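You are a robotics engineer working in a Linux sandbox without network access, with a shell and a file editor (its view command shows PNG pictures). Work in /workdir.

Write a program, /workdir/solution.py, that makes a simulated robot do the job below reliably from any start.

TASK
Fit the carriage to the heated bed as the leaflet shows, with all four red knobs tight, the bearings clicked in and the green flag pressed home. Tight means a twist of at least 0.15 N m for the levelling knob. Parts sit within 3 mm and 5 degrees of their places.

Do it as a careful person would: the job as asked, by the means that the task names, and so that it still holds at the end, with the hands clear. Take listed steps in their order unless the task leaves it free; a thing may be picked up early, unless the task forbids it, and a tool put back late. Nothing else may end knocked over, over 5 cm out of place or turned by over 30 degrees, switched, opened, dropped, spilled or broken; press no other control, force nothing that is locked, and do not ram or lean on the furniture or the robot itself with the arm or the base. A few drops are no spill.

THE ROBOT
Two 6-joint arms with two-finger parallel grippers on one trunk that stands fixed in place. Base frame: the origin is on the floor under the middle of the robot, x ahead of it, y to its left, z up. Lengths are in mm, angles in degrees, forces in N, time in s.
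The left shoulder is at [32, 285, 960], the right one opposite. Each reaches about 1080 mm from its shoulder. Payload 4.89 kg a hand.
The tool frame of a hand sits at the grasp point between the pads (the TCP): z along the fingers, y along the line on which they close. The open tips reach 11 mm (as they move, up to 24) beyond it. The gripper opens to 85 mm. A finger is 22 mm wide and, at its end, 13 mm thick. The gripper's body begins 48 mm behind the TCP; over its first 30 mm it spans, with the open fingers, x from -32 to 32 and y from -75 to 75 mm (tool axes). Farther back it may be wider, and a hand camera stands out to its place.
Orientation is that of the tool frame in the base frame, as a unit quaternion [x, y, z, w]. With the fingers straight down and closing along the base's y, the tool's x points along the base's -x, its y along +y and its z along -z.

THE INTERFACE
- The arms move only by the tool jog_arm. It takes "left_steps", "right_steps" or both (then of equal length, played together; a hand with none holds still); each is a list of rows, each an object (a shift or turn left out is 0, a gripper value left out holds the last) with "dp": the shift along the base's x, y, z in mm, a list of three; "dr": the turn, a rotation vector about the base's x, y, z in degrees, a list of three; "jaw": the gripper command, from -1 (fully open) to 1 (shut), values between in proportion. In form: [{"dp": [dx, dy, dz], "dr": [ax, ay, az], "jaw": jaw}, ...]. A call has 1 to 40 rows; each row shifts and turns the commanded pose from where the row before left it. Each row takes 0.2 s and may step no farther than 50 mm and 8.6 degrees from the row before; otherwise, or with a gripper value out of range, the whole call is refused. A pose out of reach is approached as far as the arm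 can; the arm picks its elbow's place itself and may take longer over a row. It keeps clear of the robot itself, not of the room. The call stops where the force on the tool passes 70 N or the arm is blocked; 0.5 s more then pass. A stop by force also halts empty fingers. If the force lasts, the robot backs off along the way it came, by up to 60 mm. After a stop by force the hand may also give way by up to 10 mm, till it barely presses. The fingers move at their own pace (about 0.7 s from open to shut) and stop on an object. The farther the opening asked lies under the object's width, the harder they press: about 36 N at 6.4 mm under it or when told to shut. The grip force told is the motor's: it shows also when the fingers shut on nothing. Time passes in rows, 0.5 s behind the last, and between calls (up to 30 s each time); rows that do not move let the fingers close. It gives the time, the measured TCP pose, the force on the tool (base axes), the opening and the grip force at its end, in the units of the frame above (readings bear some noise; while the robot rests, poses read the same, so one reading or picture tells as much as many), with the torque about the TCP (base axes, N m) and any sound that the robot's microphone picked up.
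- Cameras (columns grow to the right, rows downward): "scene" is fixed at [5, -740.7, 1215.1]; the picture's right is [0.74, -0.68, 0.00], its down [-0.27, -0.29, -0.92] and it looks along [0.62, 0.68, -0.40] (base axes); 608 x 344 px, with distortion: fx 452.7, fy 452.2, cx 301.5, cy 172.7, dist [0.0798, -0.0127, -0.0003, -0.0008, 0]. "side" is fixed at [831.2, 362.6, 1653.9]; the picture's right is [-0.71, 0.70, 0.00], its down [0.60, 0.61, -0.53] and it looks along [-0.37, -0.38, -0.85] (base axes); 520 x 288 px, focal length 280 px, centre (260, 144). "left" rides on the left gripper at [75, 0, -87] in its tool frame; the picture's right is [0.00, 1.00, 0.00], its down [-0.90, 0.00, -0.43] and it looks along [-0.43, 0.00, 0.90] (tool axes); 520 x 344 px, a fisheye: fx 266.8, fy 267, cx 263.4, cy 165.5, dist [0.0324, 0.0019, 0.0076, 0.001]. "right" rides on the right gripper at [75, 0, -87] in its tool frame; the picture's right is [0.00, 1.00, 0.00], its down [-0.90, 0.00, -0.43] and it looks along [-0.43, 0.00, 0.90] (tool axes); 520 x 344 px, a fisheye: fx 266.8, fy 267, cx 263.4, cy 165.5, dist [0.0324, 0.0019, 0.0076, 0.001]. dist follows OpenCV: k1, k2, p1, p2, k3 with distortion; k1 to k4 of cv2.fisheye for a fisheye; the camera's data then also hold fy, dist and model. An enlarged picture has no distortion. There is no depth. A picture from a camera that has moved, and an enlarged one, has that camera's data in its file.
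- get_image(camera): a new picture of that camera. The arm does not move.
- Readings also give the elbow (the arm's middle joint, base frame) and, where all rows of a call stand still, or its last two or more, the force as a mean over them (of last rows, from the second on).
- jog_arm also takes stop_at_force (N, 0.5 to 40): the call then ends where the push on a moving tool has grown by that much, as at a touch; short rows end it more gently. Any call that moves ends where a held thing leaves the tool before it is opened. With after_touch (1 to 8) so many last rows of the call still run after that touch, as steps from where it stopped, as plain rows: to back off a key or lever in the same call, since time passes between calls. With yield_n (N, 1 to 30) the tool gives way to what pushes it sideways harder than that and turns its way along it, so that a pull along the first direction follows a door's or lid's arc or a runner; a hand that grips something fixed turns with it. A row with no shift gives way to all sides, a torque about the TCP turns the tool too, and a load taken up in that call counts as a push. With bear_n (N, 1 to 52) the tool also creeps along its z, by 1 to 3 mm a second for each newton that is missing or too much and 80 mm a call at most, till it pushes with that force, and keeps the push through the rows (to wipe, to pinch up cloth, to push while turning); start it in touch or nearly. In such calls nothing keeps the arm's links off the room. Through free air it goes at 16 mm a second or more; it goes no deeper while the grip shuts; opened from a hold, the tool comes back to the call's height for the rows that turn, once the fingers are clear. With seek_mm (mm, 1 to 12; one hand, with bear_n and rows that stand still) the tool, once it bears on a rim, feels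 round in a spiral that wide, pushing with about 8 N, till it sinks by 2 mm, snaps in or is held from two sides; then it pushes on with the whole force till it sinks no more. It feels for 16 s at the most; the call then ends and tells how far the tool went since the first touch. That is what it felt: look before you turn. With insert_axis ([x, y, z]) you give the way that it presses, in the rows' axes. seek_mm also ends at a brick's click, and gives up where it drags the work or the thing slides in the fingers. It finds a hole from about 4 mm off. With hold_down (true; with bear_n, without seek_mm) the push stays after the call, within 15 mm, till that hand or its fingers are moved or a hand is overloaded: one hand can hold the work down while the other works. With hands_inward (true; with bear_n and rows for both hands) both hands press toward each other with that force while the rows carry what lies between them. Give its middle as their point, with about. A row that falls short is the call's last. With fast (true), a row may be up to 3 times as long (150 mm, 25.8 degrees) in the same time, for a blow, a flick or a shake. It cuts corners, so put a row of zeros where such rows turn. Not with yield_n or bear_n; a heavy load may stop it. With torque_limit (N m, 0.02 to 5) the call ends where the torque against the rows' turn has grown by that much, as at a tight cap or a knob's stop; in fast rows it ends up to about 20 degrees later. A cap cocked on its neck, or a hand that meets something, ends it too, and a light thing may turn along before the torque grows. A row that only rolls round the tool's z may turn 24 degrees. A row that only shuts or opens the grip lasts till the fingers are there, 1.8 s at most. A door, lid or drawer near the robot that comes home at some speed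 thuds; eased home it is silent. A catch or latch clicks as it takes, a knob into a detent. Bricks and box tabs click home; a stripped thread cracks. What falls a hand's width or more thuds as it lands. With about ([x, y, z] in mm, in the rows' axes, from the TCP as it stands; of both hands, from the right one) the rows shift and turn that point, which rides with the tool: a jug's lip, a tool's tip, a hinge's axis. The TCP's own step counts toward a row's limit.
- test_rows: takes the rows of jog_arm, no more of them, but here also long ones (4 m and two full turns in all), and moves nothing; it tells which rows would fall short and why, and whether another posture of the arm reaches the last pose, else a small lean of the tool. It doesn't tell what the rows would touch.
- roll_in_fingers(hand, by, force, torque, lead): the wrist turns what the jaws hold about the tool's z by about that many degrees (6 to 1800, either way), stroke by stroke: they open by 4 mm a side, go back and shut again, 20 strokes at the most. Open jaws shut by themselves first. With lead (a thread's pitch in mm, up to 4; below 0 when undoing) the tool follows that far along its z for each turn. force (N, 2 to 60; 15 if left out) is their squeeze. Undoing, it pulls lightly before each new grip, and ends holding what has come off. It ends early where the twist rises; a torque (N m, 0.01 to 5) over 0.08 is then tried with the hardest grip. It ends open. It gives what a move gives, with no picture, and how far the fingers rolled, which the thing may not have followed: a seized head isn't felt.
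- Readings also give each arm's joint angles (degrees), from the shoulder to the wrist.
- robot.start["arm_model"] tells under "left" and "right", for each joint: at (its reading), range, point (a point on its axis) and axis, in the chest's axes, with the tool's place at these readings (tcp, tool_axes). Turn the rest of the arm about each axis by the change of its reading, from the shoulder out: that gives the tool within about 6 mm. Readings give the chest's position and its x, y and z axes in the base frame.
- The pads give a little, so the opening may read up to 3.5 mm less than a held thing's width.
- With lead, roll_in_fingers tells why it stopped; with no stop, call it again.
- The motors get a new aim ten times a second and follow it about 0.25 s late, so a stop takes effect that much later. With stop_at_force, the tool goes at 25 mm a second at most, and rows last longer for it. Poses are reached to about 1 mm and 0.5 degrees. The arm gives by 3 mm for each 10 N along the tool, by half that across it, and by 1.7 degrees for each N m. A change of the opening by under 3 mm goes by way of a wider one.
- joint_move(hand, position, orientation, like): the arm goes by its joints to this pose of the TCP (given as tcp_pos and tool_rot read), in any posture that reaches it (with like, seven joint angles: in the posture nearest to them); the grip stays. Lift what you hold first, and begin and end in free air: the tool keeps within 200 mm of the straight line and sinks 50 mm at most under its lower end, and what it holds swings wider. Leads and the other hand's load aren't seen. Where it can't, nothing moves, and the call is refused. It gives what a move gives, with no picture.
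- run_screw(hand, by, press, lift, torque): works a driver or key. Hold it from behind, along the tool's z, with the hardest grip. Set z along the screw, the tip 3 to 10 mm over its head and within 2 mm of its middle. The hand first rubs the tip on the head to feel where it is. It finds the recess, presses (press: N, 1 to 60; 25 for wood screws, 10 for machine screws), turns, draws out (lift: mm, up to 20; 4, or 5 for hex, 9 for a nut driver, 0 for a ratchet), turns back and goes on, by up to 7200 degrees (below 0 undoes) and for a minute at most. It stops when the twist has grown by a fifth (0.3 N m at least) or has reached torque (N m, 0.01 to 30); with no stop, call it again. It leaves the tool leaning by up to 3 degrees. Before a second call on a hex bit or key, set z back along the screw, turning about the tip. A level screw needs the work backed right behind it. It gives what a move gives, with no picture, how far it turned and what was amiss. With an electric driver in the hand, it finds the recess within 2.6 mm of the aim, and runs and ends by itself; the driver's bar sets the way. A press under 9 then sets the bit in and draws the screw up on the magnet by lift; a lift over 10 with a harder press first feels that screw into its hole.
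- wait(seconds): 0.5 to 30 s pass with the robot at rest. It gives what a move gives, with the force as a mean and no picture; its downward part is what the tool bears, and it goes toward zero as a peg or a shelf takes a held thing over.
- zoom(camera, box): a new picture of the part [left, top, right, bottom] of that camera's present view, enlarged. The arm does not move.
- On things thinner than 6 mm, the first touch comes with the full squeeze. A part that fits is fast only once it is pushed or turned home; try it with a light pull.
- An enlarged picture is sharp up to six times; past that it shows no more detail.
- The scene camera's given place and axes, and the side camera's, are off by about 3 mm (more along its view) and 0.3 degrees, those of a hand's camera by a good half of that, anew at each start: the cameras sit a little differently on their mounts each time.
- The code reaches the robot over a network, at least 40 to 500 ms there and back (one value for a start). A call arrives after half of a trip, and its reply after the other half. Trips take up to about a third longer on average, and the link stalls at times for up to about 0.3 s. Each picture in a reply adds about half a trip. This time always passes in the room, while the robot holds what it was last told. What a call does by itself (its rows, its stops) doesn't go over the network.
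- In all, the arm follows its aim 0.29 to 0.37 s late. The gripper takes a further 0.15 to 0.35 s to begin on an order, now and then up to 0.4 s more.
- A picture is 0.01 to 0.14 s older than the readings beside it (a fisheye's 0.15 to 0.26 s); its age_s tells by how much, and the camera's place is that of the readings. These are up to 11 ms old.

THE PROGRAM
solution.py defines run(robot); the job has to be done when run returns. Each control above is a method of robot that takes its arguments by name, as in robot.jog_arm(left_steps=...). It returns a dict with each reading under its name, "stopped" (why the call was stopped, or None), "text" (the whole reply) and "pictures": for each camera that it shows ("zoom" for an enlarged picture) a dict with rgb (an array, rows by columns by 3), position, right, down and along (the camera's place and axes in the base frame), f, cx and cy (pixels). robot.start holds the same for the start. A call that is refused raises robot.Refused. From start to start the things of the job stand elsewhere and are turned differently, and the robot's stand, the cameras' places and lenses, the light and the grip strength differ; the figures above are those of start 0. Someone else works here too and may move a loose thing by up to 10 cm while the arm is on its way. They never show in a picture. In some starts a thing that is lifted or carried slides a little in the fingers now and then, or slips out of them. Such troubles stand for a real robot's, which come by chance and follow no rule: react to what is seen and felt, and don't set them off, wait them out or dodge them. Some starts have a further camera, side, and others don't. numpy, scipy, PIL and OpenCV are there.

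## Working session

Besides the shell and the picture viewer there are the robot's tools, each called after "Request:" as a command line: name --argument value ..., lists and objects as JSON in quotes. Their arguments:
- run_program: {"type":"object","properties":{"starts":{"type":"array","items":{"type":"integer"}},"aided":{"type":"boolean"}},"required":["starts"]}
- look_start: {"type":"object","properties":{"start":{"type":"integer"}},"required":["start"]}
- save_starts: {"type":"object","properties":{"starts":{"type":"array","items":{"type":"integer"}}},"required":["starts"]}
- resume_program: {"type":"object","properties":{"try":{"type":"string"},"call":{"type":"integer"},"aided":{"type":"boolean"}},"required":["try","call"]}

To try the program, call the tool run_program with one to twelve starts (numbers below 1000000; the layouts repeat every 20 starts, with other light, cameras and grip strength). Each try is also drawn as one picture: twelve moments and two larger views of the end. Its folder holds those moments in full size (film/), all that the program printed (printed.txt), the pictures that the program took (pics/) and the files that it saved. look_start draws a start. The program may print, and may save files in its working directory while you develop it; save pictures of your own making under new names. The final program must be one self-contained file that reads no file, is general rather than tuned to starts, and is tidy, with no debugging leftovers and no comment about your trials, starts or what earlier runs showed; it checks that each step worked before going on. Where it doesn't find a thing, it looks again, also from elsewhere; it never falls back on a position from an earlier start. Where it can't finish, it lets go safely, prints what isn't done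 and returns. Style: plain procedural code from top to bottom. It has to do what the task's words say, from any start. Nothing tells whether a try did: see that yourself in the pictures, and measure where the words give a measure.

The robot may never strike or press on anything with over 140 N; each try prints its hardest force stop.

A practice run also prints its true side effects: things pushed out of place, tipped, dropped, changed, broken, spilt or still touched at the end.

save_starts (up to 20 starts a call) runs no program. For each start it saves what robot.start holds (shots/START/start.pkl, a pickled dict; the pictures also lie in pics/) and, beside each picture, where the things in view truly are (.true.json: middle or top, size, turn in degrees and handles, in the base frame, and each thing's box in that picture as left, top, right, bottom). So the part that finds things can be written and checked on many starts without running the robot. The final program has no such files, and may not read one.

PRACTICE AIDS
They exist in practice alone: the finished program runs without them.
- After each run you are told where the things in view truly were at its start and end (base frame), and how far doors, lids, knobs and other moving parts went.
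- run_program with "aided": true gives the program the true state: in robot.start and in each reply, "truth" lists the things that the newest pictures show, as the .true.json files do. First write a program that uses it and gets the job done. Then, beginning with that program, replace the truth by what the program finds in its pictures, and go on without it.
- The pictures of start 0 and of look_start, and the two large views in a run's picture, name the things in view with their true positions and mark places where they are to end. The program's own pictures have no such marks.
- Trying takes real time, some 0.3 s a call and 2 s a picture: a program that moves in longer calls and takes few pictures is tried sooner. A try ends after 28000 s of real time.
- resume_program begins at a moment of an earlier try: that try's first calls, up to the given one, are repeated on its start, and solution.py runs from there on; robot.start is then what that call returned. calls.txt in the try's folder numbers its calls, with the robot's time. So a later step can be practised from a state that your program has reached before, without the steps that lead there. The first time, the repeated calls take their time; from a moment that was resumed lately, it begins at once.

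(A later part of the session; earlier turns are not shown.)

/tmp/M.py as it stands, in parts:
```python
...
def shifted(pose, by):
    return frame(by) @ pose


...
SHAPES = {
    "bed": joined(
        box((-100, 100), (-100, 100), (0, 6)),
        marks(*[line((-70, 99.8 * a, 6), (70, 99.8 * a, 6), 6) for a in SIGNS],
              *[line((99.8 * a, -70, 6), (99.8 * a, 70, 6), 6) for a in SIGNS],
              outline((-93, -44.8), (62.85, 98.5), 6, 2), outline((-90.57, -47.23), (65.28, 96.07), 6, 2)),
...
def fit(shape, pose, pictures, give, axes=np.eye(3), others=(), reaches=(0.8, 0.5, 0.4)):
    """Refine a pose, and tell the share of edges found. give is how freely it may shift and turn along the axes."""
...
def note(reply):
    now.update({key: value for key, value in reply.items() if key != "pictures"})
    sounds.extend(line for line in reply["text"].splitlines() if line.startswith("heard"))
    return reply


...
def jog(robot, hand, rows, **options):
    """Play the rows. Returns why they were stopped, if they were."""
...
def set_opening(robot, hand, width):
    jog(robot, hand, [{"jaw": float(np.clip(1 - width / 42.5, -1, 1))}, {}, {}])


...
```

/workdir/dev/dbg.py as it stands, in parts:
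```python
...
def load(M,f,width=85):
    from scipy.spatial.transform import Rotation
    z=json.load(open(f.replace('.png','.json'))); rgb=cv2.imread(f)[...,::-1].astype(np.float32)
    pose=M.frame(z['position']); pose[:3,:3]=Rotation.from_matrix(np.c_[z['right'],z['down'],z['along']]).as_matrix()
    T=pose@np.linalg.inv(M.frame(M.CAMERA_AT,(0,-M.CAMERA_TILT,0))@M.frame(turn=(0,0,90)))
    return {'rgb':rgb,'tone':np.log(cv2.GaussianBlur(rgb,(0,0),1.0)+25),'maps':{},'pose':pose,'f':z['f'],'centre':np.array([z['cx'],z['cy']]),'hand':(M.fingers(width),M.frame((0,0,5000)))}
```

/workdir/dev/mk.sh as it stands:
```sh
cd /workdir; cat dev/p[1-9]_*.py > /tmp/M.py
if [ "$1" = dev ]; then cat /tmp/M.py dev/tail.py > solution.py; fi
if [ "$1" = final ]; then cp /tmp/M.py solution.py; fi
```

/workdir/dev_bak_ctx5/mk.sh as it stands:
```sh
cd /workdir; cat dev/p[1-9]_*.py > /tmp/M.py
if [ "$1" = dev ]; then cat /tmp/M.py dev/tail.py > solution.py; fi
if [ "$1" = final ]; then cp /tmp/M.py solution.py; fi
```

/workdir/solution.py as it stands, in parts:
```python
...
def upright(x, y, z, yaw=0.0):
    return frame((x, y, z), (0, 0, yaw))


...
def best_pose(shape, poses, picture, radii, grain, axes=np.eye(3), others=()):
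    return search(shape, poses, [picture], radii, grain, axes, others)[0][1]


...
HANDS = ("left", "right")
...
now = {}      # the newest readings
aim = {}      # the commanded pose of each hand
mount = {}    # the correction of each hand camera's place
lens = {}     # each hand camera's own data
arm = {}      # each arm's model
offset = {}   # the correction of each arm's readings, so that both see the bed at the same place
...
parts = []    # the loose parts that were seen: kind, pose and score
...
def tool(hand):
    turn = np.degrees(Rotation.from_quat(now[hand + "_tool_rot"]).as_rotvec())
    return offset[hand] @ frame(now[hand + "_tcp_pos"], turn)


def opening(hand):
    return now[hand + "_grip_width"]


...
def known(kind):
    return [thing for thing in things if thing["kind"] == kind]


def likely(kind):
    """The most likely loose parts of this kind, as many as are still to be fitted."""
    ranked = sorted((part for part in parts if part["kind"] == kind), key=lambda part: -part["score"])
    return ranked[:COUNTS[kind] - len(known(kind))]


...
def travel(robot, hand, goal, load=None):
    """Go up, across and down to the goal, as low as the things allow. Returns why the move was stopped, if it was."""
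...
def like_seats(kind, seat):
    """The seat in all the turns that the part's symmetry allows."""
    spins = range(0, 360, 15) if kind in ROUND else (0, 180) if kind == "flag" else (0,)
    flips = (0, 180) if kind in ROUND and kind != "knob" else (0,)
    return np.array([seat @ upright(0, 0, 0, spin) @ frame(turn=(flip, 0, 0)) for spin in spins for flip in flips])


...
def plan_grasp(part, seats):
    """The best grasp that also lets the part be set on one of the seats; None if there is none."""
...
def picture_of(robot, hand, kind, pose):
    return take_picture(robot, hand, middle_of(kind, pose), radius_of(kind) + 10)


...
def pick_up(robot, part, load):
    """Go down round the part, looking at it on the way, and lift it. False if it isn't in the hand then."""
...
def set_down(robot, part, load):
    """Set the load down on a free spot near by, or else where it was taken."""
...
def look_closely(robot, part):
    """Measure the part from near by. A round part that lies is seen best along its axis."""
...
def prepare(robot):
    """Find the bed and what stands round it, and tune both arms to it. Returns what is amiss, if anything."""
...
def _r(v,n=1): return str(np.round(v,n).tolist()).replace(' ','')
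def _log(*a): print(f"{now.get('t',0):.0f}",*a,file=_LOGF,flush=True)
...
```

View /tmp/a.png

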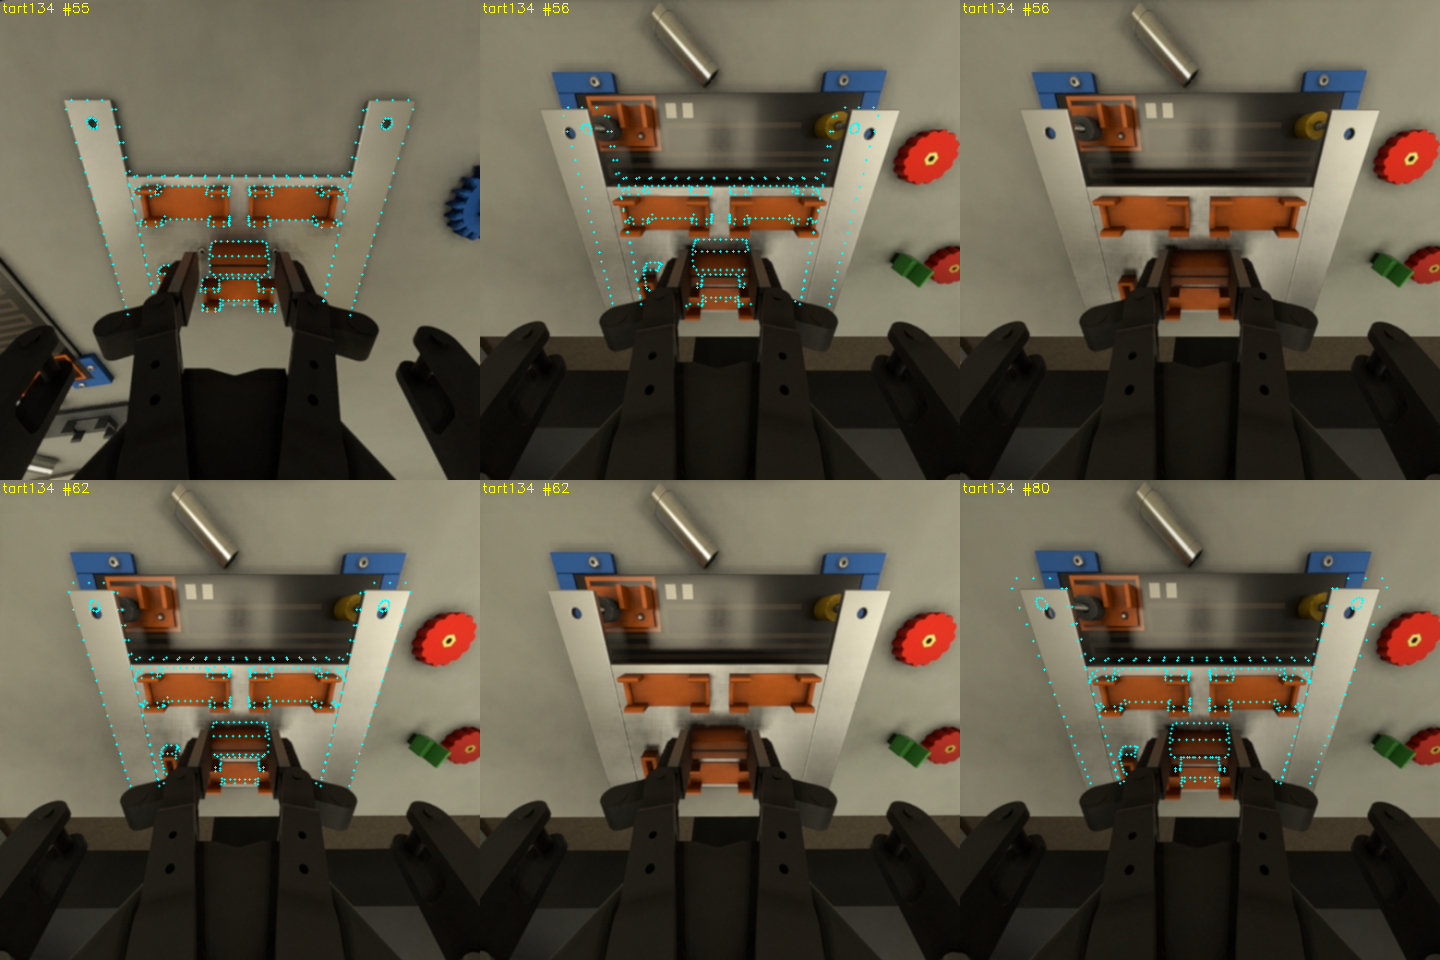

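```bash
cd /workdir; cat dev/show.py; cat dev/dbg.py; sed -n 1,12p runs/024_start134/log.txt | cut -c1-200; grep -h calibrate runs/024_*/log.txt | cut -c1-150
```

```text
import sys,glob,pickle,cv2,numpy as np
sys.path[:0]=['/tmp','/workdir/dev']
import M,dbg
def pic(run,n):
    rec=pickle.load(open(f'/workdir/runs/{run}/rec.pkl','rb'))['rec'][n]
    f=sorted(glob.glob(f'/workdir/runs/{run}/pics/*_zoom.png'),key=lambda s:int(s.split('/')[-1].split('_')[0]))[n]
    rgb=cv2.imread(f)[...,::-1].astype(np.float32)
    return {'rgb':rgb,'tone':np.log(cv2.GaussianBlur(rgb,(0,0),1.0)+25),'maps':{},'pose':rec['pose'],'f':rec['f'],'centre':rec['centre'],'hand':(M.fingers(rec['open']),rec['tool']),'n':n},rec
if __name__=='__main__':
    out,cols,size=sys.argv[1],int(sys.argv[2]),int(sys.argv[3]); ims=[]
    for a in sys.argv[4:]:
        if '_start' in a: run=a; continue
        raw=a.endswith('r'); n=int(a.rstrip('r'))
        p,rec=pic(run,n)
        im=dbg.overlay(M,p,[] if raw else [(k,T) for k,T,s in rec['fits'][-1:]])
        s=size/max(im.shape[:2]); im=cv2.resize(im,None,fx=s,fy=s,interpolation=cv2.INTER_AREA)
        c=np.zeros((size,size,3),np.uint8); c[:im.shape[0],:im.shape[1]]=im[:size,:size]
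        cv2.putText(c,f'{run[-7:]} #{n}',(2,12),0,0.45,(0,255,255),1); ims.append(c)
    while len(ims)%cols: ims.append(ims[0]*0)
    cv2.imwrite(out,np.vstack([np.hstack(ims[i:i+cols]) for i in range(0,len(ims),cols)]))
import cv2, numpy as np, pickle
def overlay(M,pic,items,name=None,size=None):
    im=np.ascontiguousarray(pic['rgb'][...,::-1]).astype(np.uint8)
    for it in items:
        shape,pose=it[:2]; col=it[2] if len(it)>2 else (255,255,0)
        if isinstance(shape,str): shape=M.SHAPES[shape]
        e=M.seen_edges(shape,pose,pic)
        if len(e):
            for u in M.project(pic,M.place(pose,e[:,:3])): cv2.circle(im,(int(round(u[0])),int(round(u[1]))),1,col,-1)
    if size: im=cv2.resize(im,(size,size),interpolation=cv2.INTER_AREA)
    if name: cv2.imwrite(name,im)
    return im
def ps(T):
    from scipy.spatial.transform import Rotation
    return str(np.round(T[:3,3],2).tolist())+' '+str(np.round(Rotation.from_matrix(T[:3,:3]).as_euler('xyz',degrees=True),2).tolist())
def slim(pic): return {**{k:v for k,v in pic.items() if k not in('tone','maps','rgb')},'rgb':pic['rgb'].astype(np.uint8)}
def full(pic):
    rgb=pic['rgb'].astype(np.float32)
    return {**pic,'rgb':rgb,'tone':np.log(cv2.GaussianBlur(rgb,(0,0),1.0)+25),'maps':{}}
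_full=full
def full(pic):
    p=_full(pic); sh,T=p['hand']
    if isinstance(sh['solids'],list): p['hand']=({**sh,'solids':np.vstack([np.resize(x,(1,14,4)) for x in sh['solids']]).astype(float)},T)
    return p
import json,glob
def load(M,f,width=85):
    from scipy.spatial.transform import Rotation
    z=json.load(open(f.replace('.png','.json'))); rgb=cv2.imread(f)[...,::-1].astype(np.float32)
    pose=M.frame(z['position']); pose[:3,:3]=Rotation.from_matrix(np.c_[z['right'],z['down'],z['along']]).as_matrix()
    T=pose@np.linalg.inv(M.frame(M.CAMERA_AT,(0,-M.CAMERA_TILT,0))@M.frame(turn=(0,0,90)))
    return {'rgb':rgb,'tone':np.log(cv2.GaussianBlur(rgb,(0,0),1.0)+25),'maps':{},'pose':pose,'f':z['f'],'centre':np.array([z['cx'],z['cy']]),'hand':(M.fingers(width),M.frame((0,0,5000)))}
43 calibrate right [394.7,19.5,740.0][0.0,-0.1,-89.8] [-0.5,0.1,0.1][-0.1,0.1,-0.0]
77 calibrate left [393.4,20.0,740.3][0.1,-0.1,-89.9] [0.9,-0.3,-1.6][0.0,-0.0,-0.1]
90   stock #15 cpu 3 
96   stock #16 cpu 3 
103   stock #17 cpu 5 
111   stock #18 cpu 4 
123   stock #19 cpu 3 
130   stock #20 cpu 2 [('ca', 0.62), ('kn', 0.78), ('kn', 0.75), ('kn', 0.62), ('kn', 0.61), ('st', 0.64), ('lo', 0.77), ('lo', 0.77), ('lo', 0.61), ('fl', 0.55), ('sh', 0.55), ('be', 0.36), ('be', 0.
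138   locate strain relief #22 sc 0.64 True [445.5,-264.2,740.0][-0.0,-0.0,-151.5] top 756.0 cpu 1
138   plan right cost 2.5 w 14 open 25 lean 0 cpu 0
145     pick_up #23 share 0.98 col 1.00
148     pick_up #24 share 0.96 col 1.00
46 calibrate right [344.2,-79.9,740.6][0.1,0.0,-89.9] [2.1,-0.2,-2.7][0.1,-0.1,-0.1]
80 calibrate left [343.6,-78.9,740.4][0.1,0.0,-90.1] [-1.2,-1.6,-1.2][-0.0,-0.1,0.1]
43 calibrate right [646.2,158.2,739.2][0.1,-0.0,-135.0] [-0.6,0.8,4.4][-0.1,-0.0,-0.0]
75 calibrate left [645.5,158.6,739.2][0.1,-0.1,-135.0] [0.6,-3.0,1.1][-0.2,0.0,0.0]
49 calibrate right [576.3,87.5,739.3][0.0,-0.0,-135.0] [-0.5,-2.6,-1.8][0.0,-0.1,0.2]
83 calibrate left [575.5,86.8,740.6][0.0,-0.0,-134.8] [-1.7,0.6,-2.7][0.1,0.2,0.0]
47 calibrate right [444.4,70.4,739.9][0.1,0.0,-89.9] [0.2,-0.5,0.1][-0.1,0.1,0.1]
81 calibrate left [443.6,71.2,740.3][0.2,0.0,-90.1] [-0.1,-0.7,-1.1][-0.0,-0.1,-0.0]
44 calibrate right [445.7,20.3,740.0][-0.0,-0.0,-89.8] [0.5,-0.7,-0.6][0.0,-0.1,-0.1]
76 calibrate left [446.4,20.0,740.4][0.0,-0.1,-89.8] [-1.4,-0.2,1.6][-0.2,0.1,0.0]
51 calibrate right [444.3,20.0,740.1][0.0,0.0,-90.0] [0.8,-1.3,-2.5][0.1,-0.0,0.0]
89 calibrate left [443.6,20.7,739.9][0.0,0.0,-90.2] [-0.4,-0.7,-2.6][0.0,-0.0,-0.1]
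46 calibrate right [494.7,-30.2,740.4][0.0,-0.0,-89.9] [0.3,1.0,-3.3][-0.3,0.0,-0.0]
81 calibrate left [494.4,-29.4,740.4][0.0,-0.0,-89.9] [-0.9,-0.0,1.5][0.0,0.0,0.1]
49 calibrate right [495.1,69.8,740.9][0.0,0.0,-90.1] [-1.0,1.5,-3.1][0.1,0.2,0.0]
86 calibrate left [494.8,68.9,740.6][0.1,0.0,-90.1] [-0.7,0.2,6.2][0.2,-0.2,-0.0]
43 calibrate right [394.7,19.5,740.0][0.0,-0.1,-89.8] [-0.5,0.1,0.1][-0.1,0.1,-0.0]
77 calibrate left [393.4,20.0,740.3][0.1,-0.1,-89.9] [0.9,-0.3,-1.6][0.0,-0.0,-0.1]
49 calibrate right [395.8,20.1,740.2][0.1,-0.0,-89.9] [-0.2,0.8,3.5][0.1,-0.1,-0.1]
84 calibrate left [396.3,19.6,740.5][0.2,-0.1,-90.0] [-0.7,-0.6,-0.2][0.0,0.1,0.0]
47 calibrate right [394.7,19.5,740.0][0.1,-0.0,-89.9] [-1.8,-0.8,1.7][-0.1,0.1,-0.1]
81 calibrate left [393.5,19.7,740.3][0.1,0.0,-90.1] [-0.4,0.4,5.9][-0.1,-0.0,-0.1]
48 calibrate right [494.3,19.4,739.1][0.0,-0.0,-90.0] [1.0,-1.7,1.2][0.1,-0.0,-0.1]
83 calibrate left [493.4,20.0,739.9][-0.1,-0.0,-90.0] [0.4,0.3,-2.4][-0.0,0.0,0.1]
```

```bash
cd /workdir; cat > /tmp/c1.py <<'EOF'
import sys; sys.path[:0]=['/tmp','/workdir/dev']
import M,show,dbg,numpy as np,pickle,cv2
from numpy.linalg import inv
run='024_start134'
np.set_printoptions(precision=2,suppress=True)
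for n in (54,55,56,60,61,62,78,79,80):
    p,rec=show.pic(run,n)
    print(n,'tool',dbg.ps(rec['tool']),'open',rec['open'])
    k,T,s=rec['fits'][0]; print('    first fit',dbg.ps(T),round(s,2),'in tool',dbg.ps(inv(rec['tool'])@T))
    at=rec['tool']
    best=[]
    for dx in (-4,-2,0,2):
      for dz in (-3,0,3):
        T2,s2=M.fit(M.SHAPES[k],M.shifted(T,at[:3,:3]@(dx,0,dz)),[p],(3,3,3,1,1,1.5),at[:3,:3],reaches=(1.5,1,0.6,0.4,0.4)); best.append((s2,T2))
    s2,T2=max(best,key=lambda x:x[0]); print('    free',round(s2,2),dbg.ps(T2),'in tool',dbg.ps(inv(at)@T2))
EOF
python3 /tmp/c1.py; grep -n "jog_arm" runs/024_start134/calls.txt | sed -n '1,1p' | cut -c1-300; awk '$0 ~ /t=4[678][0-9]/ || / 4[678][0-9]\.[0-9] /' runs/024_start134/calls.txt | cut -c1-200 | head -20
```

```text
54 tool [386.84, 286.68, 820.61] [-179.95, -0.13, 166.86] open 47.4
    first fit [388.16, 288.06, 740.04] [-0.0, 0.0, 76.66] 0.84 in tool [-1.16, 1.71, 80.56] [179.87, 0.05, 90.2]
    free 0.89 [388.39, 288.09, 739.41] [-0.24, -0.01, 76.65] in tool [-1.37, 1.79, 81.19] [179.63, 0.06, 90.21]
55 tool [390.13, 286.57, 781.01] [-179.95, -0.13, 166.74] open 47.4
    first fit [388.2, 288.04, 740.04] [-0.0, 0.0, 76.75] 0.83 in tool [2.11, 1.03, 40.97] [179.87, 0.05, 89.99]
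    free 0.85 [388.48, 288.09, 739.54] [-0.09, 0.1, 76.82] in tool [1.85, 1.13, 41.47] [179.78, -0.05, 89.93]
56 tool [394.56, 19.49, 824.34] [179.97, -0.2, -0.05] open 36.1
    first fit [391.15, 19.25, 792.5] [-0.18, -0.18, -90.0] 0.75 in tool [-3.52, 0.24, 31.83] [179.62, 0.15, 89.95]
    free 0.8 [391.09, 19.29, 792.07] [0.03, -0.13, -90.03] in tool [-3.58, 0.19, 32.26] [179.83, 0.1, 89.99]
60 tool [384.45, 278.98, 819.72] [179.68, 0.2, -179.93] open 47.2
    first fit [385.4, 278.99, 740.04] [-0.0, 0.0, 89.82] 0.77 in tool [-0.66, -0.43, 79.68] [-179.8, -0.32, 90.25]
    free 0.9 [385.63, 279.06, 739.11] [-0.14, 0.14, 89.86] in tool [-0.9, -0.36, 80.61] [-179.94, -0.45, 90.2]
61 tool [385.93, 281.26, 779.01] [179.68, 0.2, -179.93] open 47.2
    first fit [385.19, 278.89, 740.04] [-0.0, 0.0, 89.82] 0.83 in tool [0.88, -2.58, 38.96] [-179.8, -0.32, 90.24]
    free 0.86 [385.35, 279.01, 739.73] [-0.14, 0.18, 89.88] in tool [0.73, -2.47, 39.27] [-179.94, -0.49, 90.18]
62 tool [395.46, 19.69, 823.14] [179.51, 0.03, 0.18] open 35.8
    first fit [394.77, 19.78, 792.05] [-0.04, -0.14, -89.91] 0.35 in tool [-0.68, -0.35, 31.09] [179.99, -0.35, 90.09]
    free 0.79 [392.6, 19.21, 786.43] [-0.34, -0.38, -89.66] in tool [-2.85, 0.16, 36.72] [179.69, -0.1, 89.85]
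78 tool [385.43, 298.88, 821.51] [-179.86, -0.03, 179.84] open 46.9
    first fit [382.91, 299.24, 740.04] [-0.0, 0.0, 89.92] 0.79 in tool [2.49, 0.56, 81.46] [179.97, 0.14, 89.92]
    free 0.91 [383.04, 299.45, 739.52] [-0.2, 0.15, 89.96] in tool [2.35, 0.76, 81.98] [179.77, -0.01, 89.88]
79 tool [381.21, 298.35, 777.91] [-179.86, -0.03, 179.84] open 46.9
    first fit [382.94, 299.63, 740.04] [-0.0, 0.0, 89.97] 0.77 in tool [-1.74, 1.37, 37.86] [179.97, 0.14, 89.87]
    free 0.83 [383.05, 299.48, 739.3] [-0.01, 0.2, 89.97] in tool [-1.85, 1.23, 38.6] [179.97, -0.06, 89.87]
80 tool [394.76, 21.79, 823.54] [179.97, -0.2, 0.3] open 36.1
    first fit [391.68, 21.27, 791.83] [-0.04, -0.25, -89.5] 0.77 in tool [-3.19, 0.49, 31.7] [179.76, 0.22, 89.8]
    free 0.81 [391.63, 21.39, 791.44] [0.16, -0.25, -89.55] in tool [-3.24, 0.38, 32.09] [179.96, 0.22, 89.84]
1:1 3.1 s jog_arm
205 460.1 s jog_arm
206 462.9 s jog_arm
207 463.1 s zoom
208 466.9 s jog_arm
209 467.0 s zoom
210 469.7 s jog_arm
211 471.4 s jog_arm
212 473.4 s jog_arm
213 475.2 s jog_arm
214 482.0 s jog_arm
215 482.2 s zoom
```

```bash
cd /workdir; cat dev/x4.py | head -30; cat runs/024_start134/pics/*_zoom.json 2>/dev/null | head -c 600; ls runs/024_start134/pics | sed -n '105,120p'; python3 -c "
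import pickle; d=pickle.load(open('shots/'+sorted(__import__('os').listdir('shots'))[0]+'/start.pkl','rb')); print(d.keys()); print({k:v for k,v in d['pictures']['left'].items() if k!='rgb'})"
```

```text
def _turn_over(robot,part,way):
    spot=free_spot(part); best=None
    for yaw in range(0,360,90):
        seat=at_rest(part['kind'],way,spot,yaw); load=plan_grasp(part,seat)
        if load and (best is None or load['cost']<best[0]['cost']): best=(load,seat)
    if not best: _log('no plan'); return
    load,seat=best
    if pick_up(robot,part,load):
        set_down(robot,load,[seat]); part['pose']=seat; part['way']=way
        p=middle_of(part['kind'],seat)
        look_down(robot,hands_for(p),p,184,50,bed_yaws(),(0,30))
        look_down(robot,hands_for(p),p,184,50,bed_yaws()[1:],(30,))
        parts.append(part); return True
def _x(robot):
    note(robot.start)
    for hand in HANDS:
        offset[hand], mount[hand] = np.eye(4), np.eye(4)
        aim[hand], lens[hand], arm[hand] = tool(hand), robot.start["pictures"][hand], robot.start["arm_model"][hand]
    prepare(robot)
    for _ in range(3):
        part=max(likely('knob'),key=lambda p:p['pose'][0,3])
        if look_closely(robot,part) and _turn_over(robot,part,LYING): break
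        forget(part); look_at(robot,part['pose'][:3,3])
    _turn_over(robot,part,frame(turn=(180,0,0)))
    # put it on a stud as it is
    look_closely(robot,part)
    bed=known('bed')[0]; seat=upright(*STUDS[2],33.5)
    load=plan_grasp(part,bed['pose']@shifted(seat,(0,0,4.7)))
    if pick_up(robot,part,load):
{"position": [498.2, 50.1, 1240.7], "right": [0.0003, 1.0, 0.0013], "down": [0.9723, -0.0007, 0.2339], "along": [0.2339, 0.0013, -0.9723], "f": 347.6, "cx": 261.7, "cy": 328.1, "age_s": 0.179}{"position": [622.3, 20.1, 1260.2], "right": [-0.0006, 1.0, -0.003], "down": [0.9728, 0.0012, 0.2317], "along": [0.2317, -0.0027, -0.9728], "f": 351.9, "cx": 258.5, "cy": 329.6, "age_s": 0.169}{"position": [387.5, 19.9, 1041.9], "right": [-0.6242, 0.7812, -0.0005], "down": [0.753, 0.602, 0.2656], "along": [0.2079, 0.1654, -0.9641], "f": 546.3, "cx": 271.9, "cy": 421.9, "age_s": 0.188}{"position": [422.6, 211_zoom.json
211_zoom.png
214_zoom.json
214_zoom.png
220_zoom.json
220_zoom.png
236_zoom.json
236_zoom.png
241_zoom.json
241_zoom.png
243_zoom.json
243_zoom.png
246_zoom.json
246_zoom.png
248_zoom.json
248_zoom.png
dict_keys(['stopped', 'text', 't', 'left_tcp_pos', 'left_tool_rot', 'left_contact_force', 'left_moment', 'left_grip_width', 'left_finger_force', 'left_joint angles', 'left_elbow', 'right_tcp_pos', 'right_tool_rot', 'right_contact_force', 'right_moment', 'right_grip_width', 'right_finger_force', 'right_joint angles', 'right_elbow', 'chest position', 'chest axes', 'pictures', 'arm_model'])
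{'position': array([ 455. ,  184.6, 1070.6]), 'right': array([-1.8e-03,  1.0e+00,  3.0e-04]), 'down': array([0.9026, 0.0014, 0.4305]), 'along': array([ 4.305e-01,  9.000e-04, -9.026e-01]), 'f': 266.8, 'cx': 263.4, 'cy': 165.5, 'fy': 267.0, 'dist': array([0.0324, 0.0019, 0.0076, 0.001 ]), 'model': 'fisheye', 'age_s': 0.227}
```

```bash
cd /workdir; cat > dev/x5.py <<'EOF'

def run(robot):
    rec=[]
    def shot(tag):
        r=note(robot.zoom(camera='left',box=[100,20,420,340])); z=r['pictures']['zoom']
        print(tag,r['t'],r['left_tcp_pos'],r['left_tool_rot'],r['left_grip_width'],r['left_contact_force'],r['left_moment'],r['left_joint angles'])
    shot('start')
    note(robot.wait(seconds=1.0)); shot('waited')
    jog(robot,'left',[{},{}]); shot('still rows')
    set_opening(robot,'left',0); shot('shut')
    jog(robot,'left',[{'dp':[0,0,3]}]*4+[{},{},{}]); shot('lift12')
    jog(robot,'left',[{'dp':[0,0,10]}]*3+[{},{},{}]); shot('lift30')
    jog(robot,'left',[{'dp':[0,0,10]}]*3+[{},{},{}]); shot('lift60')
    jog(robot,'left',[{'dp':[0,-12,0],'dr':[0,0,-7.5]}]*22+[{},{},{}]); shot('over')
EOF
cat /tmp/M.py dev/x5.py > solution.py
```

```text
(no output)
```

Request:
resume_program --try "024_start134" --call 210

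```text
start 134: the program crashed; ended at 462 s after 1 calls; force stops 0; side effects: none; picture: runs/025_start134/film.png
truly, at the start (base frame, mm): strain relief middle [446.0, -263.0, 748.0], turned -152.0 degrees; short spacer middle [263.0, -60.0, 747.0], turned -54.0 degrees; long spacer middle [487.0, 154.0, 749.0], turned -83.0 degrees; long spacer middle [531.0, -107.0, 749.0], turned -75.0 degrees; long spacer middle [367.0, -113.0, 749.0], turned -150.0 degrees; bed carriage middle [389.0, 289.0, 751.0], turned 77.0 degrees; linear bearing middle [648.0, -50.0, 748.0], turned -134.0 degrees; linear bearing middle [635.0, 112.0, 748.0], turned 97.0 degrees; linear bearing middle [518.0, 41.0, 748.0], turned -134.0 degrees; levelling knob middle [351.0, -207.0, 745.0], turned 25.0 degrees; levelling knob middle [541.0, -195.0, 745.0], turned -149.0 degrees; levelling knob middle [452.0, -140.0, 745.0], turned -173.0 degrees; levelling knob middle [384.0, -273.0, 745.0], turned 175.0 degrees; end stop flag middle [357.0, -154.0, 758.0], turned 75.0 degrees; bed leaflet middle [781.0, 33.0, 873.0], turned -79.0 degrees; bearing rest middle [570.0, 125.0, 749.0], turned -90.0 degrees
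truly, at the end (base frame, mm): strain relief middle [475.0, 88.0, 754.0], turned -90.0 degrees; short spacer middle [473.0, 98.0, 757.0], turned -129.0 degrees; long spacer middle [540.0, 85.0, 749.0], turned -99.0 degrees; long spacer middle [318.0, 98.0, 755.0], turned -139.0 degrees; long spacer middle [474.0, -58.0, 755.0], turned -170.0 degrees; bed carriage middle [389.0, 289.0, 751.0], turned 77.0 degrees; linear bearing middle [648.0, -50.0, 748.0], turned -134.0 degrees; linear bearing middle [635.0, 112.0, 748.0], turned 97.0 degrees; linear bearing middle [519.0, 41.0, 748.0], turned -134.0 degrees; levelling knob middle [351.0, -207.0, 745.0], turned 25.0 degrees; levelling knob middle [541.0, -195.0, 745.0], turned -149.0 degrees; levelling knob middle [452.0, -140.0, 745.0], turned -173.0 degrees; levelling knob middle [384.0, -273.0, 745.0], turned 175.0 degrees; end stop flag middle [357.0, -154.0, 758.0], turned 75.0 degrees; thumb nut middle [550.0, 510.0, 746.0], turned 90.0 degrees; gear spacer middle [475.0, 495.0, 744.0], turned 90.0 degrees
Traceback (most recent call last):
  File "solution.py", line 1537, in run
    shot('start')
    ~~~~^^^^^^^^^
  File "solution.py", line 1536, in shot
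    print(tag,r['t'],r['left_tcp_pos'],r['left_tool_rot'],r['left_grip_width'],r['left_contact_force'],r['left_moment'],r['left_joint angles'])
              ~^^^^^
KeyError: 't'
```

```bash
cd /workdir; sed -i "s/r=note(robot.zoom(camera='left',box=\[100,20,420,340\])); z=r\['pictures'\]\['zoom'\]/z=note(robot.zoom(camera='left',box=[100,20,420,340]))['pictures']['zoom']; r=now/; s/    rec=\[\]/    note(robot.start)/; s/r\['left_joint angles'\])/r['left_joint angles'],z['position'])/" dev/x5.py; cat /tmp/M.py dev/x5.py > solution.py
```

```text
(no output)
```

Request:
resume_program --try "024_start134" --call 210

```text
start 134: the program ran to its end; ended at 481 s after 15 calls; force stops 0; side effects: none; picture: runs/026_start134/film.png
truly, at the start (base frame, mm): strain relief middle [446.0, -263.0, 748.0], turned -152.0 degrees; short spacer middle [263.0, -60.0, 747.0], turned -54.0 degrees; long spacer middle [487.0, 154.0, 749.0], turned -83.0 degrees; long spacer middle [531.0, -107.0, 749.0], turned -75.0 degrees; long spacer middle [367.0, -113.0, 749.0], turned -150.0 degrees; bed carriage middle [389.0, 289.0, 751.0], turned 77.0 degrees; linear bearing middle [648.0, -50.0, 748.0], turned -134.0 degrees; linear bearing middle [635.0, 112.0, 748.0], turned 97.0 degrees; linear bearing middle [518.0, 41.0, 748.0], turned -134.0 degrees; levelling knob middle [351.0, -207.0, 745.0], turned 25.0 degrees; levelling knob middle [541.0, -195.0, 745.0], turned -149.0 degrees; levelling knob middle [452.0, -140.0, 745.0], turned -173.0 degrees; levelling knob middle [384.0, -273.0, 745.0], turned 175.0 degrees; end stop flag middle [357.0, -154.0, 758.0], turned 75.0 degrees; bed leaflet middle [781.0, 33.0, 873.0], turned -79.0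 degrees; bearing rest middle [570.0, 125.0, 749.0], turned -90.0 degrees
truly, at the end (base frame, mm): strain relief middle [475.0, 88.0, 754.0], turned -90.0 degrees; short spacer middle [473.0, 98.0, 757.0], turned -129.0 degrees; long spacer middle [540.0, 85.0, 749.0], turned -99.0 degrees; long spacer middle [318.0, 98.0, 755.0], turned -139.0 degrees; long spacer middle [474.0, -58.0, 755.0], turned -170.0 degrees; bed carriage middle [389.0, 289.0, 751.0], turned 77.0 degrees; linear bearing middle [648.0, -50.0, 748.0], turned -134.0 degrees; linear bearing middle [635.0, 112.0, 748.0], turned 97.0 degrees; linear bearing middle [519.0, 41.0, 748.0], turned -134.0 degrees; levelling knob middle [351.0, -207.0, 745.0], turned 25.0 degrees; levelling knob middle [541.0, -195.0, 745.0], turned -149.0 degrees; levelling knob middle [452.0, -140.0, 745.0], turned -173.0 degrees; levelling knob middle [384.0, -273.0, 745.0], turned 175.0 degrees; end stop flag middle [357.0, -154.0, 758.0], turned 75.0 degrees; bearing rest middle [570.0, 125.0, 749.0], turned -90.0 degrees; heated bed middle [395.0, 20.0, 761.0], turned -90.0 degrees
start 461.8 [544.3, 359.9, 769.9] [-0.269, 0.963, 0.0, -0.004] 47.2 [-0.1, 0.2, 1.3] [0.01, 0.01, -0.01] [-8.9, 23.6, 0.0, 125.6, 148.8, 89.9, 22.3] [478.9 321.4 858.4]
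waited 463.7 [544.3, 359.9, 770.0] [-0.269, 0.963, -0.001, -0.004] 47.2 [0.1, -0.2, 0.0] [-0.02, -0.01, 0.0] [-8.9, 23.6, 0.0, 125.6, 148.8, 89.9, 22.3] [478.9 321.4 858.4]
still rows 465.1 [544.3, 359.9, 770.0] [-0.269, 0.963, 0.0, -0.004] 47.2 [0.5, -0.3, -0.5] [-0.01, 0.02, -0.01] [-8.9, 23.6, 0.0, 125.6, 148.8, 89.9, 22.3] [479.  321.4 858.4]
shut 467.9 [544.3, 359.9, 770.0] [-0.269, 0.963, -0.001, -0.004] 0.0 [-0.8, 0.5, 0.1] [0.03, 0.0, 0.0] [-8.9, 23.6, 0.0, 125.6, 148.8, 89.9, 22.3] [479.  321.4 858.4]
lift12 470.3 [544.2, 359.8, 782.1] [-0.269, 0.963, -0.001, -0.004] 0.0 [0.3, -0.8, 0.0] [-0.01, 0.06, 0.02] [-8.9, 21.9, 0.0, 125.3, 146.8, 89.9, 22.3] [479.  321.2 870.3]
lift30 472.5 [544.4, 358.8, 811.4] [-0.269, 0.963, -0.001, -0.004] 0.0 [0.1, -0.3, -0.5] [0.0, -0.02, 0.0] [-8.8, 18.0, 0.0, 124.3, 141.8, 89.9, 22.4] [479.  320.3 899.8]
lift60 474.6 [544.7, 359.0, 841.8] [-0.269, 0.963, -0.001, -0.004] 0.0 [-0.2, -0.6, 0.1] [-0.01, 0.03, -0.02] [-8.8, 14.3, 0.0, 122.9, 136.7, 89.9, 22.4] [479.4 320.6 930.1]
over 480.6 [544.5, 95.1, 841.8] [0.919, 0.394, 0.006, -0.001] 0.0 [0.0, 0.2, 0.4] [-0.01, 0.03, -0.02] [20.8, 24.6, 0.0, 107.7, 132.6, 90.6, -112.8] [593.9 148.7 930.4]
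```

```bash
cd /workdir; cat > dev/x5.py <<'EOF'

def _x(robot):
    global jog
    note(robot.start)
    for hand in HANDS:
        offset[hand], mount[hand] = np.eye(4), np.eye(4)
        aim[hand], lens[hand], arm[hand] = tool(hand), robot.start["pictures"][hand], robot.start["arm_model"][hand]
    prepare(robot)
    plain=jog
    for _ in range(3):
        part=likely('carriage')[0]
        look_closely(robot,part)
        seat=known('bed')[0]['pose']@upright(0,0,24)
        load=plan_grasp(part,like_seats('carriage',seat)); hand=load['hand']
        st={'pose':part['pose'],'held':None}
        def watched(robot,h,rows,**o):
            r=plain(robot,h,rows,**o)
            if h==hand and (st['held'] is not None or norm(tool(h)[:3,3]-load['pose'][:3,3])<12):
                pose=st['pose'] if st['held'] is None else tool(h)@st['held']
                p=picture_of(robot,h,'carriage',pose); ax=tool(h)[:3,:3]
                pose=best_pose(SHAPES['carriage'],[pose],p,(6,3,7),1.0,ax)
                pose,share=fit(SHAPES['carriage'],pose,[p],(3,3,3,1,1,1.5),ax,reaches=(1.5,1,0.6,0.4,0.4))
                if opening(h)<40: st['held']=inv(tool(h))@pose
                _log('  W',len(rows),'tool',_r(tool(h)[:3,3]),'open',opening(h),'share',round(share,2),'world',_r(pose[:3,3]),'in tool',_r((inv(tool(h))@pose)[:3,3]),'F',now[h+'_contact_force'],'M',now[h+'_moment'],now[h+'_finger_force'])
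            return r
        jog=watched
        if pick_up(robot,part,load):
            _log('held',_r(load['held'][:3,3]))
            over=shifted(seat@inv(load['held']),(0,0,28))
            travel(robot,hand,over,load)
            jog(robot,hand,[{}]*10)
            jog=plain
            load['held']=st['held']
            set_down(robot,part,load); parts.append(part)
        jog=plain
_run=_x
EOF
sh dev/mk.sh dev; cat dev/x5.py >> solution.py
```

```text
(no output)
```

Request:
run_program --starts '[134]' --aided true

```text
start 134: the program ran to its end; ended at 307 s after 133 calls; force stops 0; side effects: none; picture: runs/027_start134/film.png
truly, at the start (base frame, mm): strain relief middle [446.0, -263.0, 748.0], turned -152.0 degrees; short spacer middle [263.0, -60.0, 747.0], turned -54.0 degrees; long spacer middle [487.0, 154.0, 749.0], turned -83.0 degrees; long spacer middle [531.0, -107.0, 749.0], turned -75.0 degrees; long spacer middle [367.0, -113.0, 749.0], turned -150.0 degrees; bed carriage middle [389.0, 289.0, 751.0], turned 77.0 degrees; linear bearing middle [648.0, -50.0, 748.0], turned -134.0 degrees; linear bearing middle [635.0, 112.0, 748.0], turned 97.0 degrees; linear bearing middle [518.0, 41.0, 748.0], turned -134.0 degrees; levelling knob middle [351.0, -207.0, 745.0], turned 25.0 degrees; levelling knob middle [541.0, -195.0, 745.0], turned -149.0 degrees; levelling knob middle [452.0, -140.0, 745.0], turned -173.0 degrees; levelling knob middle [384.0, -273.0, 745.0], turned 175.0 degrees; end stop flag middle [357.0, -154.0, 758.0], turned 75.0 degrees; bed leaflet middle [781.0, 33.0, 873.0], turned -79.0 degrees; bearing rest middle [570.0, 125.0, 749.0], turned -90.0 degrees
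truly, at the end (base frame, mm): strain relief middle [446.0, -263.0, 748.0], turned -152.0 degrees; short spacer middle [263.0, -60.0, 747.0], turned -54.0 degrees; long spacer middle [487.0, 154.0, 749.0], turned -83.0 degrees; long spacer middle [531.0, -107.0, 749.0], turned -75.0 degrees; long spacer middle [367.0, -113.0, 749.0], turned -150.0 degrees; bed carriage middle [381.0, 279.0, 751.0], turned 89.0 degrees; linear bearing middle [648.0, -50.0, 748.0], turned -134.0 degrees; linear bearing middle [635.0, 112.0, 748.0], turned 97.0 degrees; linear bearing middle [518.0, 41.0, 748.0], turned -134.0 degrees; levelling knob middle [351.0, -207.0, 745.0], turned 25.0 degrees; levelling knob middle [541.0, -195.0, 745.0], turned -149.0 degrees; levelling knob middle [452.0, -140.0, 745.0], turned -173.0 degrees; levelling knob middle [384.0, -273.0, 745.0], turned 175.0 degrees; end stop flag middle [357.0, -154.0, 758.0], turned 75.0 degrees; double gear middle [390.0, 450.0, 749.0], turned 3.0 degrees; gear spacer middle [305.0, 455.0, 753.0], turned 90.0 degrees
```

```bash
cd /workdir; grep -vE "stock|calibrate" runs/027_start134/log.txt | cut -c1-200
```

```text
134   locate carriage #22 sc 0.61 True [388.5,288.0,740.2][-0.0,-0.0,76.6] top 762.0 cpu 2
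134   plan left cost 2.3 w 36 open 47 lean 0 cpu 0
141     pick_up #23 share 0.88 col 1.00
145   W 13 tool [387.6,289.9,781.7] open 46.9 share 0.84 world [388.4,288.0,739.7] in tool [-1.2,-1.7,42.1] F [-0.3, -0.4, 0.0] M [-0.04, -0.02, 0.03] 0.1
145     pick_up #25 share 0.81 col 1.00
148   W 8 tool [387.6,287.4,772.7] open 46.9 share 0.83 world [388.4,288.2,740.0] in tool [-0.6,0.9,32.7] F [0.0, -0.3, -0.1] M [0.0, -0.01, 0.02] 0.0
151   W 3 tool [387.8,287.8,773.1] open 35.9 share 0.82 world [388.1,287.3,740.1] in tool [-0.3,-0.5,33.0] F [0.8, -0.5, -0.5] M [-0.01, 0.02, -0.01] 35.3
153   W 6 tool [388.4,288.1,783.9] open 35.9 share 0.83 world [388.8,287.7,751.5] in tool [-0.5,-0.4,32.5] F [0.5, -0.4, -2.4] M [0.03, -0.01, -0.03] 35.7
155   W 5 tool [387.8,288.0,814.3] open 35.9 share 0.82 world [388.4,287.3,781.8] in tool [-0.7,-0.6,32.6] F [-0.1, 0.2, -1.8] M [-0.01, 0.03, 0.01] 36.3
155   pick True open 35.9
155 held [-0.4,-0.0,32.5]
162   W 29 tool [395.2,18.9,824.8] open 35.9 share 0.8 world [391.4,18.5,792.5] in tool [-3.8,0.2,32.3] F [0.3, 1.5, -2.5] M [-0.01, 0.02, 0.03] 35.6
166   W 10 tool [395.2,18.9,824.9] open 35.9 share 0.77 world [391.4,18.6,792.6] in tool [-3.8,0.2,32.4] F [1.0, 0.3, -3.8] M [0.0, 0.0, -0.01] 35.8
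180   push gap -0.0 xy [1.2,-0.9] F [0.83, -0.03, -3.05] []
187   SET DOWN
194   locate carriage #33 sc 0.61 True [381.7,278.2,740.2][-0.0,0.0,89.5] top 762.0 cpu 1
194   plan left cost 2.2 w 36 open 47 lean 0 cpu 0
201     pick_up #34 share 0.81 col 1.00
204   W 13 tool [380.8,278.6,778.6] open 46.8 share 0.83 world [381.7,278.2,739.9] in tool [-0.7,-0.5,38.6] F [-0.2, 0.8, -0.4] M [0.01, -0.02, 0.02] 0.1
204     pick_up #36 share 0.82 col 1.00
208   W 7 tool [381.9,279.2,772.3] open 46.8 share 0.86 world [381.4,278.2,740.1] in tool [0.7,-1.1,32.2] F [1.0, 0.3, -0.3] M [-0.03, -0.01, 0.02] 0.1
210   W 3 tool [382.0,279.0,772.6] open 36.0 share 0.82 world [381.5,278.9,739.8] in tool [0.7,-0.2,32.7] F [1.2, 0.2, -0.6] M [0.02, 0.05, 0.02] 35.6
213   W 6 tool [381.1,279.3,783.7] open 36.0 share 0.79 world [380.9,279.2,751.5] in tool [0.5,-0.2,32.2] F [-0.3, 0.7, -2.7] M [0.01, -0.02, -0.02] 34.9
215   W 5 tool [381.4,278.2,814.6] open 36.0 share 0.79 world [380.9,278.2,782.2] in tool [0.7,-0.2,32.3] F [-0.4, 0.3, -3.2] M [0.01, 0.03, -0.02] 35.8
215   pick True open 36.0
215 held [0.3,-0.0,32.0]
223   W 30 tool [394.7,20.0,823.5] open 36.0 share 0.77 world [392.2,19.8,791.2] in tool [-2.5,0.1,32.3] F [0.2, 0.4, -1.4] M [0.04, 0.0, 0.0] 35.2
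226   W 10 tool [394.7,20.0,823.5] open 36.0 share 0.75 world [392.2,19.8,791.2] in tool [-2.5,0.0,32.4] F [0.1, 0.0, -3.0] M [-0.01, 0.02, 0.02] 35.7
240   push gap 4.0 xy [-2.1,0.1] F [0.25, -0.27, -3.02] []
248   SET DOWN
255   locate carriage #44 sc 0.61 True [378.8,279.5,740.2][-0.0,0.0,90.1] top 762.0 cpu 1
255   plan left cost 2.3 w 36 open 47 lean 0 cpu 0
262     pick_up #45 share 0.87 col 1.00
266   W 12 tool [377.9,280.1,779.9] open 47.2 share 0.84 world [378.7,279.5,739.8] in tool [-0.7,-0.7,40.1] F [0.4, -0.4, 0.3] M [0.03, 0.0, -0.02] 0.1
266     pick_up #47 share 0.86 col 1.00
269   W 8 tool [379.1,279.3,772.7] open 47.2 share 0.84 world [378.9,279.4,739.8] in tool [0.3,0.0,32.9] F [-0.4, 0.6, -0.4] M [0.01, 0.01, 0.02] 0.1
271   W 3 tool [379.1,279.4,772.7] open 35.9 share 0.82 world [378.6,279.3,739.7] in tool [0.5,-0.2,33.0] F [0.0, -0.6, -0.3] M [-0.04, -0.22, 0.01] 35.8
274   W 6 tool [378.3,279.4,784.5] open 35.9 share 0.81 world [378.3,279.2,752.0] in tool [0.1,-0.3,32.5] F [-0.4, 0.3, -1.7] M [-0.01, 0.0, 0.0] 35.3
276   W 5 tool [378.5,279.6,815.8] open 35.9 share 0.79 world [378.1,279.5,782.8] in tool [0.4,-0.2,33.0] F [0.6, -0.8, -2.3] M [-0.01, 0.03, 0.0] 35.6
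276   pick True open 35.9
276 held [0.6,-0.0,32.4]
283   W 30 tool [393.7,20.7,823.7] open 35.9 share 0.77 world [391.0,20.1,791.5] in tool [-2.7,0.4,32.2] F [0.8, -0.6, -4.0] M [-0.02, -0.02, -0.01] 36.2
286   W 10 tool [393.7,20.7,823.7] open 35.9 share 0.77 world [391.0,20.1,791.4] in tool [-2.7,0.4,32.3] F [0.0, -0.5, -2.7] M [-0.01, -0.03, 0.01] 35.7
300   push gap 4.7 xy [0.0,-0.4] F [0.47, -0.03, -3.17] []
307   SET DOWN
307 END cpu 36
```

```bash
cd /workdir; cat > /tmp/c2.py <<'EOF'
import sys; sys.path[:0]=['/tmp','/workdir/dev']
import M,show,dbg,numpy as np,pickle,cv2
from numpy.linalg import inv
rec=pickle.load(open('runs/027_start134/rec.pkl','rb'))['rec']
for r in rec[22:44]:
    print(r['n'],r['t'],dbg.ps(inv(r['tool'])@r['pose']),r['f'],r['centre'],dbg.ps(r['tool']))
EOF
python3 /tmp/c2.py; python3 dev/show.py /tmp/a.png 2 640 027_start134 29r 30r
```

```text
22 134.2 [77.56, 0.78, -90.07] [-25.46, -0.07, 90.04] 448.6 [256.1 247. ] [315.85, 286.43, 934.21] [-179.85, 2.93, 179.95]
23 141.0 [77.05, 0.67, -90.29] [-25.39, -0.1, 89.96] 291.6 [256.5 249. ] [387.26, 286.73, 820.55] [179.92, 0.06, 166.74]
24 144.8 [77.5, 0.48, -89.64] [-25.49, -0.08, 89.95] 234.2 [267.3 248.6] [387.62, 289.9, 781.74] [179.94, -0.05, 166.74]
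25 144.8 [77.52, 0.58, -89.64] [-25.49, -0.08, 89.95] 234.2 [267.3 248.6] [387.62, 289.9, 781.74] [179.94, -0.05, 166.74]
26 148.4 [77.38, 0.41, -89.64] [-25.48, -0.08, 89.96] 222.5 [257.7 249. ] [387.62, 287.4, 772.75] [179.94, -0.05, 166.74]
27 150.6 [77.47, 0.34, -89.38] [-25.41, -0.09, 89.93] 222.5 [259.6 249. ] [387.81, 287.8, 773.15] [179.81, 0.05, 166.73]
28 152.9 [77.5, 0.71, -89.62] [-25.5, -0.1, 90.04] 221.7 [262.5 249. ] [388.42, 288.1, 783.95] [179.82, -0.06, 166.85]
29 155.2 [77.33, 0.45, -89.82] [-25.49, -0.1, 90.05] 221.7 [262.5 249. ] [387.85, 288.02, 814.35] [179.82, -0.06, 166.85]
30 162.4 [73.83, 0.85, -90.06] [-25.31, -0.03, 89.96] 221.7 [262.5 249. ] [395.24, 18.94, 824.82] [179.73, 0.05, 0.52]
31 165.6 [73.83, 0.85, -89.96] [-25.31, -0.03, 89.96] 224.1 [259.6 245. ] [395.24, 18.94, 824.92] [179.73, 0.05, 0.52]
32 191.5 [77.48, 1.02, -89.55] [-25.39, -0.08, 90.04] 432.4 [260.7 365. ] [439.88, 278.88, 960.41] [-179.84, -12.11, -179.96]
33 194.3 [77.44, 0.73, -89.9] [-25.43, -0.11, 89.95] 443.2 [263.  244.9] [312.86, 279.13, 932.51] [179.92, 2.82, 179.95]
34 200.6 [77.4, 1.26, -89.62] [-25.45, -0.12, 90.07] 297.9 [252.5 251.8] [379.67, 275.12, 823.26] [179.81, 0.3, -179.94]
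35 204.4 [77.3, 1.01, -90.02] [-25.43, -0.1, 89.95] 230.0 [262.5 248.8] [380.83, 278.59, 778.56] [179.81, 0.3, 179.95]
36 204.4 [77.2, 1.01, -90.02] [-25.43, -0.1, 89.95] 229.1 [263.4 248.8] [380.83, 278.59, 778.56] [179.81, 0.3, 179.95]
37 207.6 [77.6, 0.97, -90.32] [-25.42, -0.11, 90.04] 220.0 [264.4 249. ] [381.92, 279.19, 772.26] [179.81, 0.3, -179.94]
38 210.2 [77.42, 0.96, -89.87] [-25.36, -0.16, 89.98] 220.0 [264.4 249. ] [382.02, 278.99, 772.56] [179.81, 0.41, 179.83]
39 212.7 [77.12, 1.06, -90.37] [-25.32, -0.14, 90.0] 220.8 [261.5 249. ] [381.13, 279.3, 783.66] [179.81, 0.41, 179.83]
40 215.0 [77.32, 1.06, -90.47] [-25.33, -0.13, 89.99] 220.8 [261.5 249. ] [381.36, 278.22, 814.56] [179.81, 0.41, 179.83]
41 222.8 [74.23, 0.8, -89.96] [-25.35, -0.08, 90.0] 220.8 [261.5 249. ] [394.74, 20.04, 823.52] [179.73, 0.05, 0.63]
42 226.3 [74.23, 0.8, -89.96] [-25.35, -0.08, 90.0] 223.3 [260.6 247.4] [394.74, 20.04, 823.52] [179.73, 0.05, 0.63]
43 252.6 [77.33, 1.13, -89.94] [-25.38, -0.15, 90.04] 432.4 [260.7 366.9] [437.78, 278.78, 964.61] [179.8, -11.75, -179.81]
```

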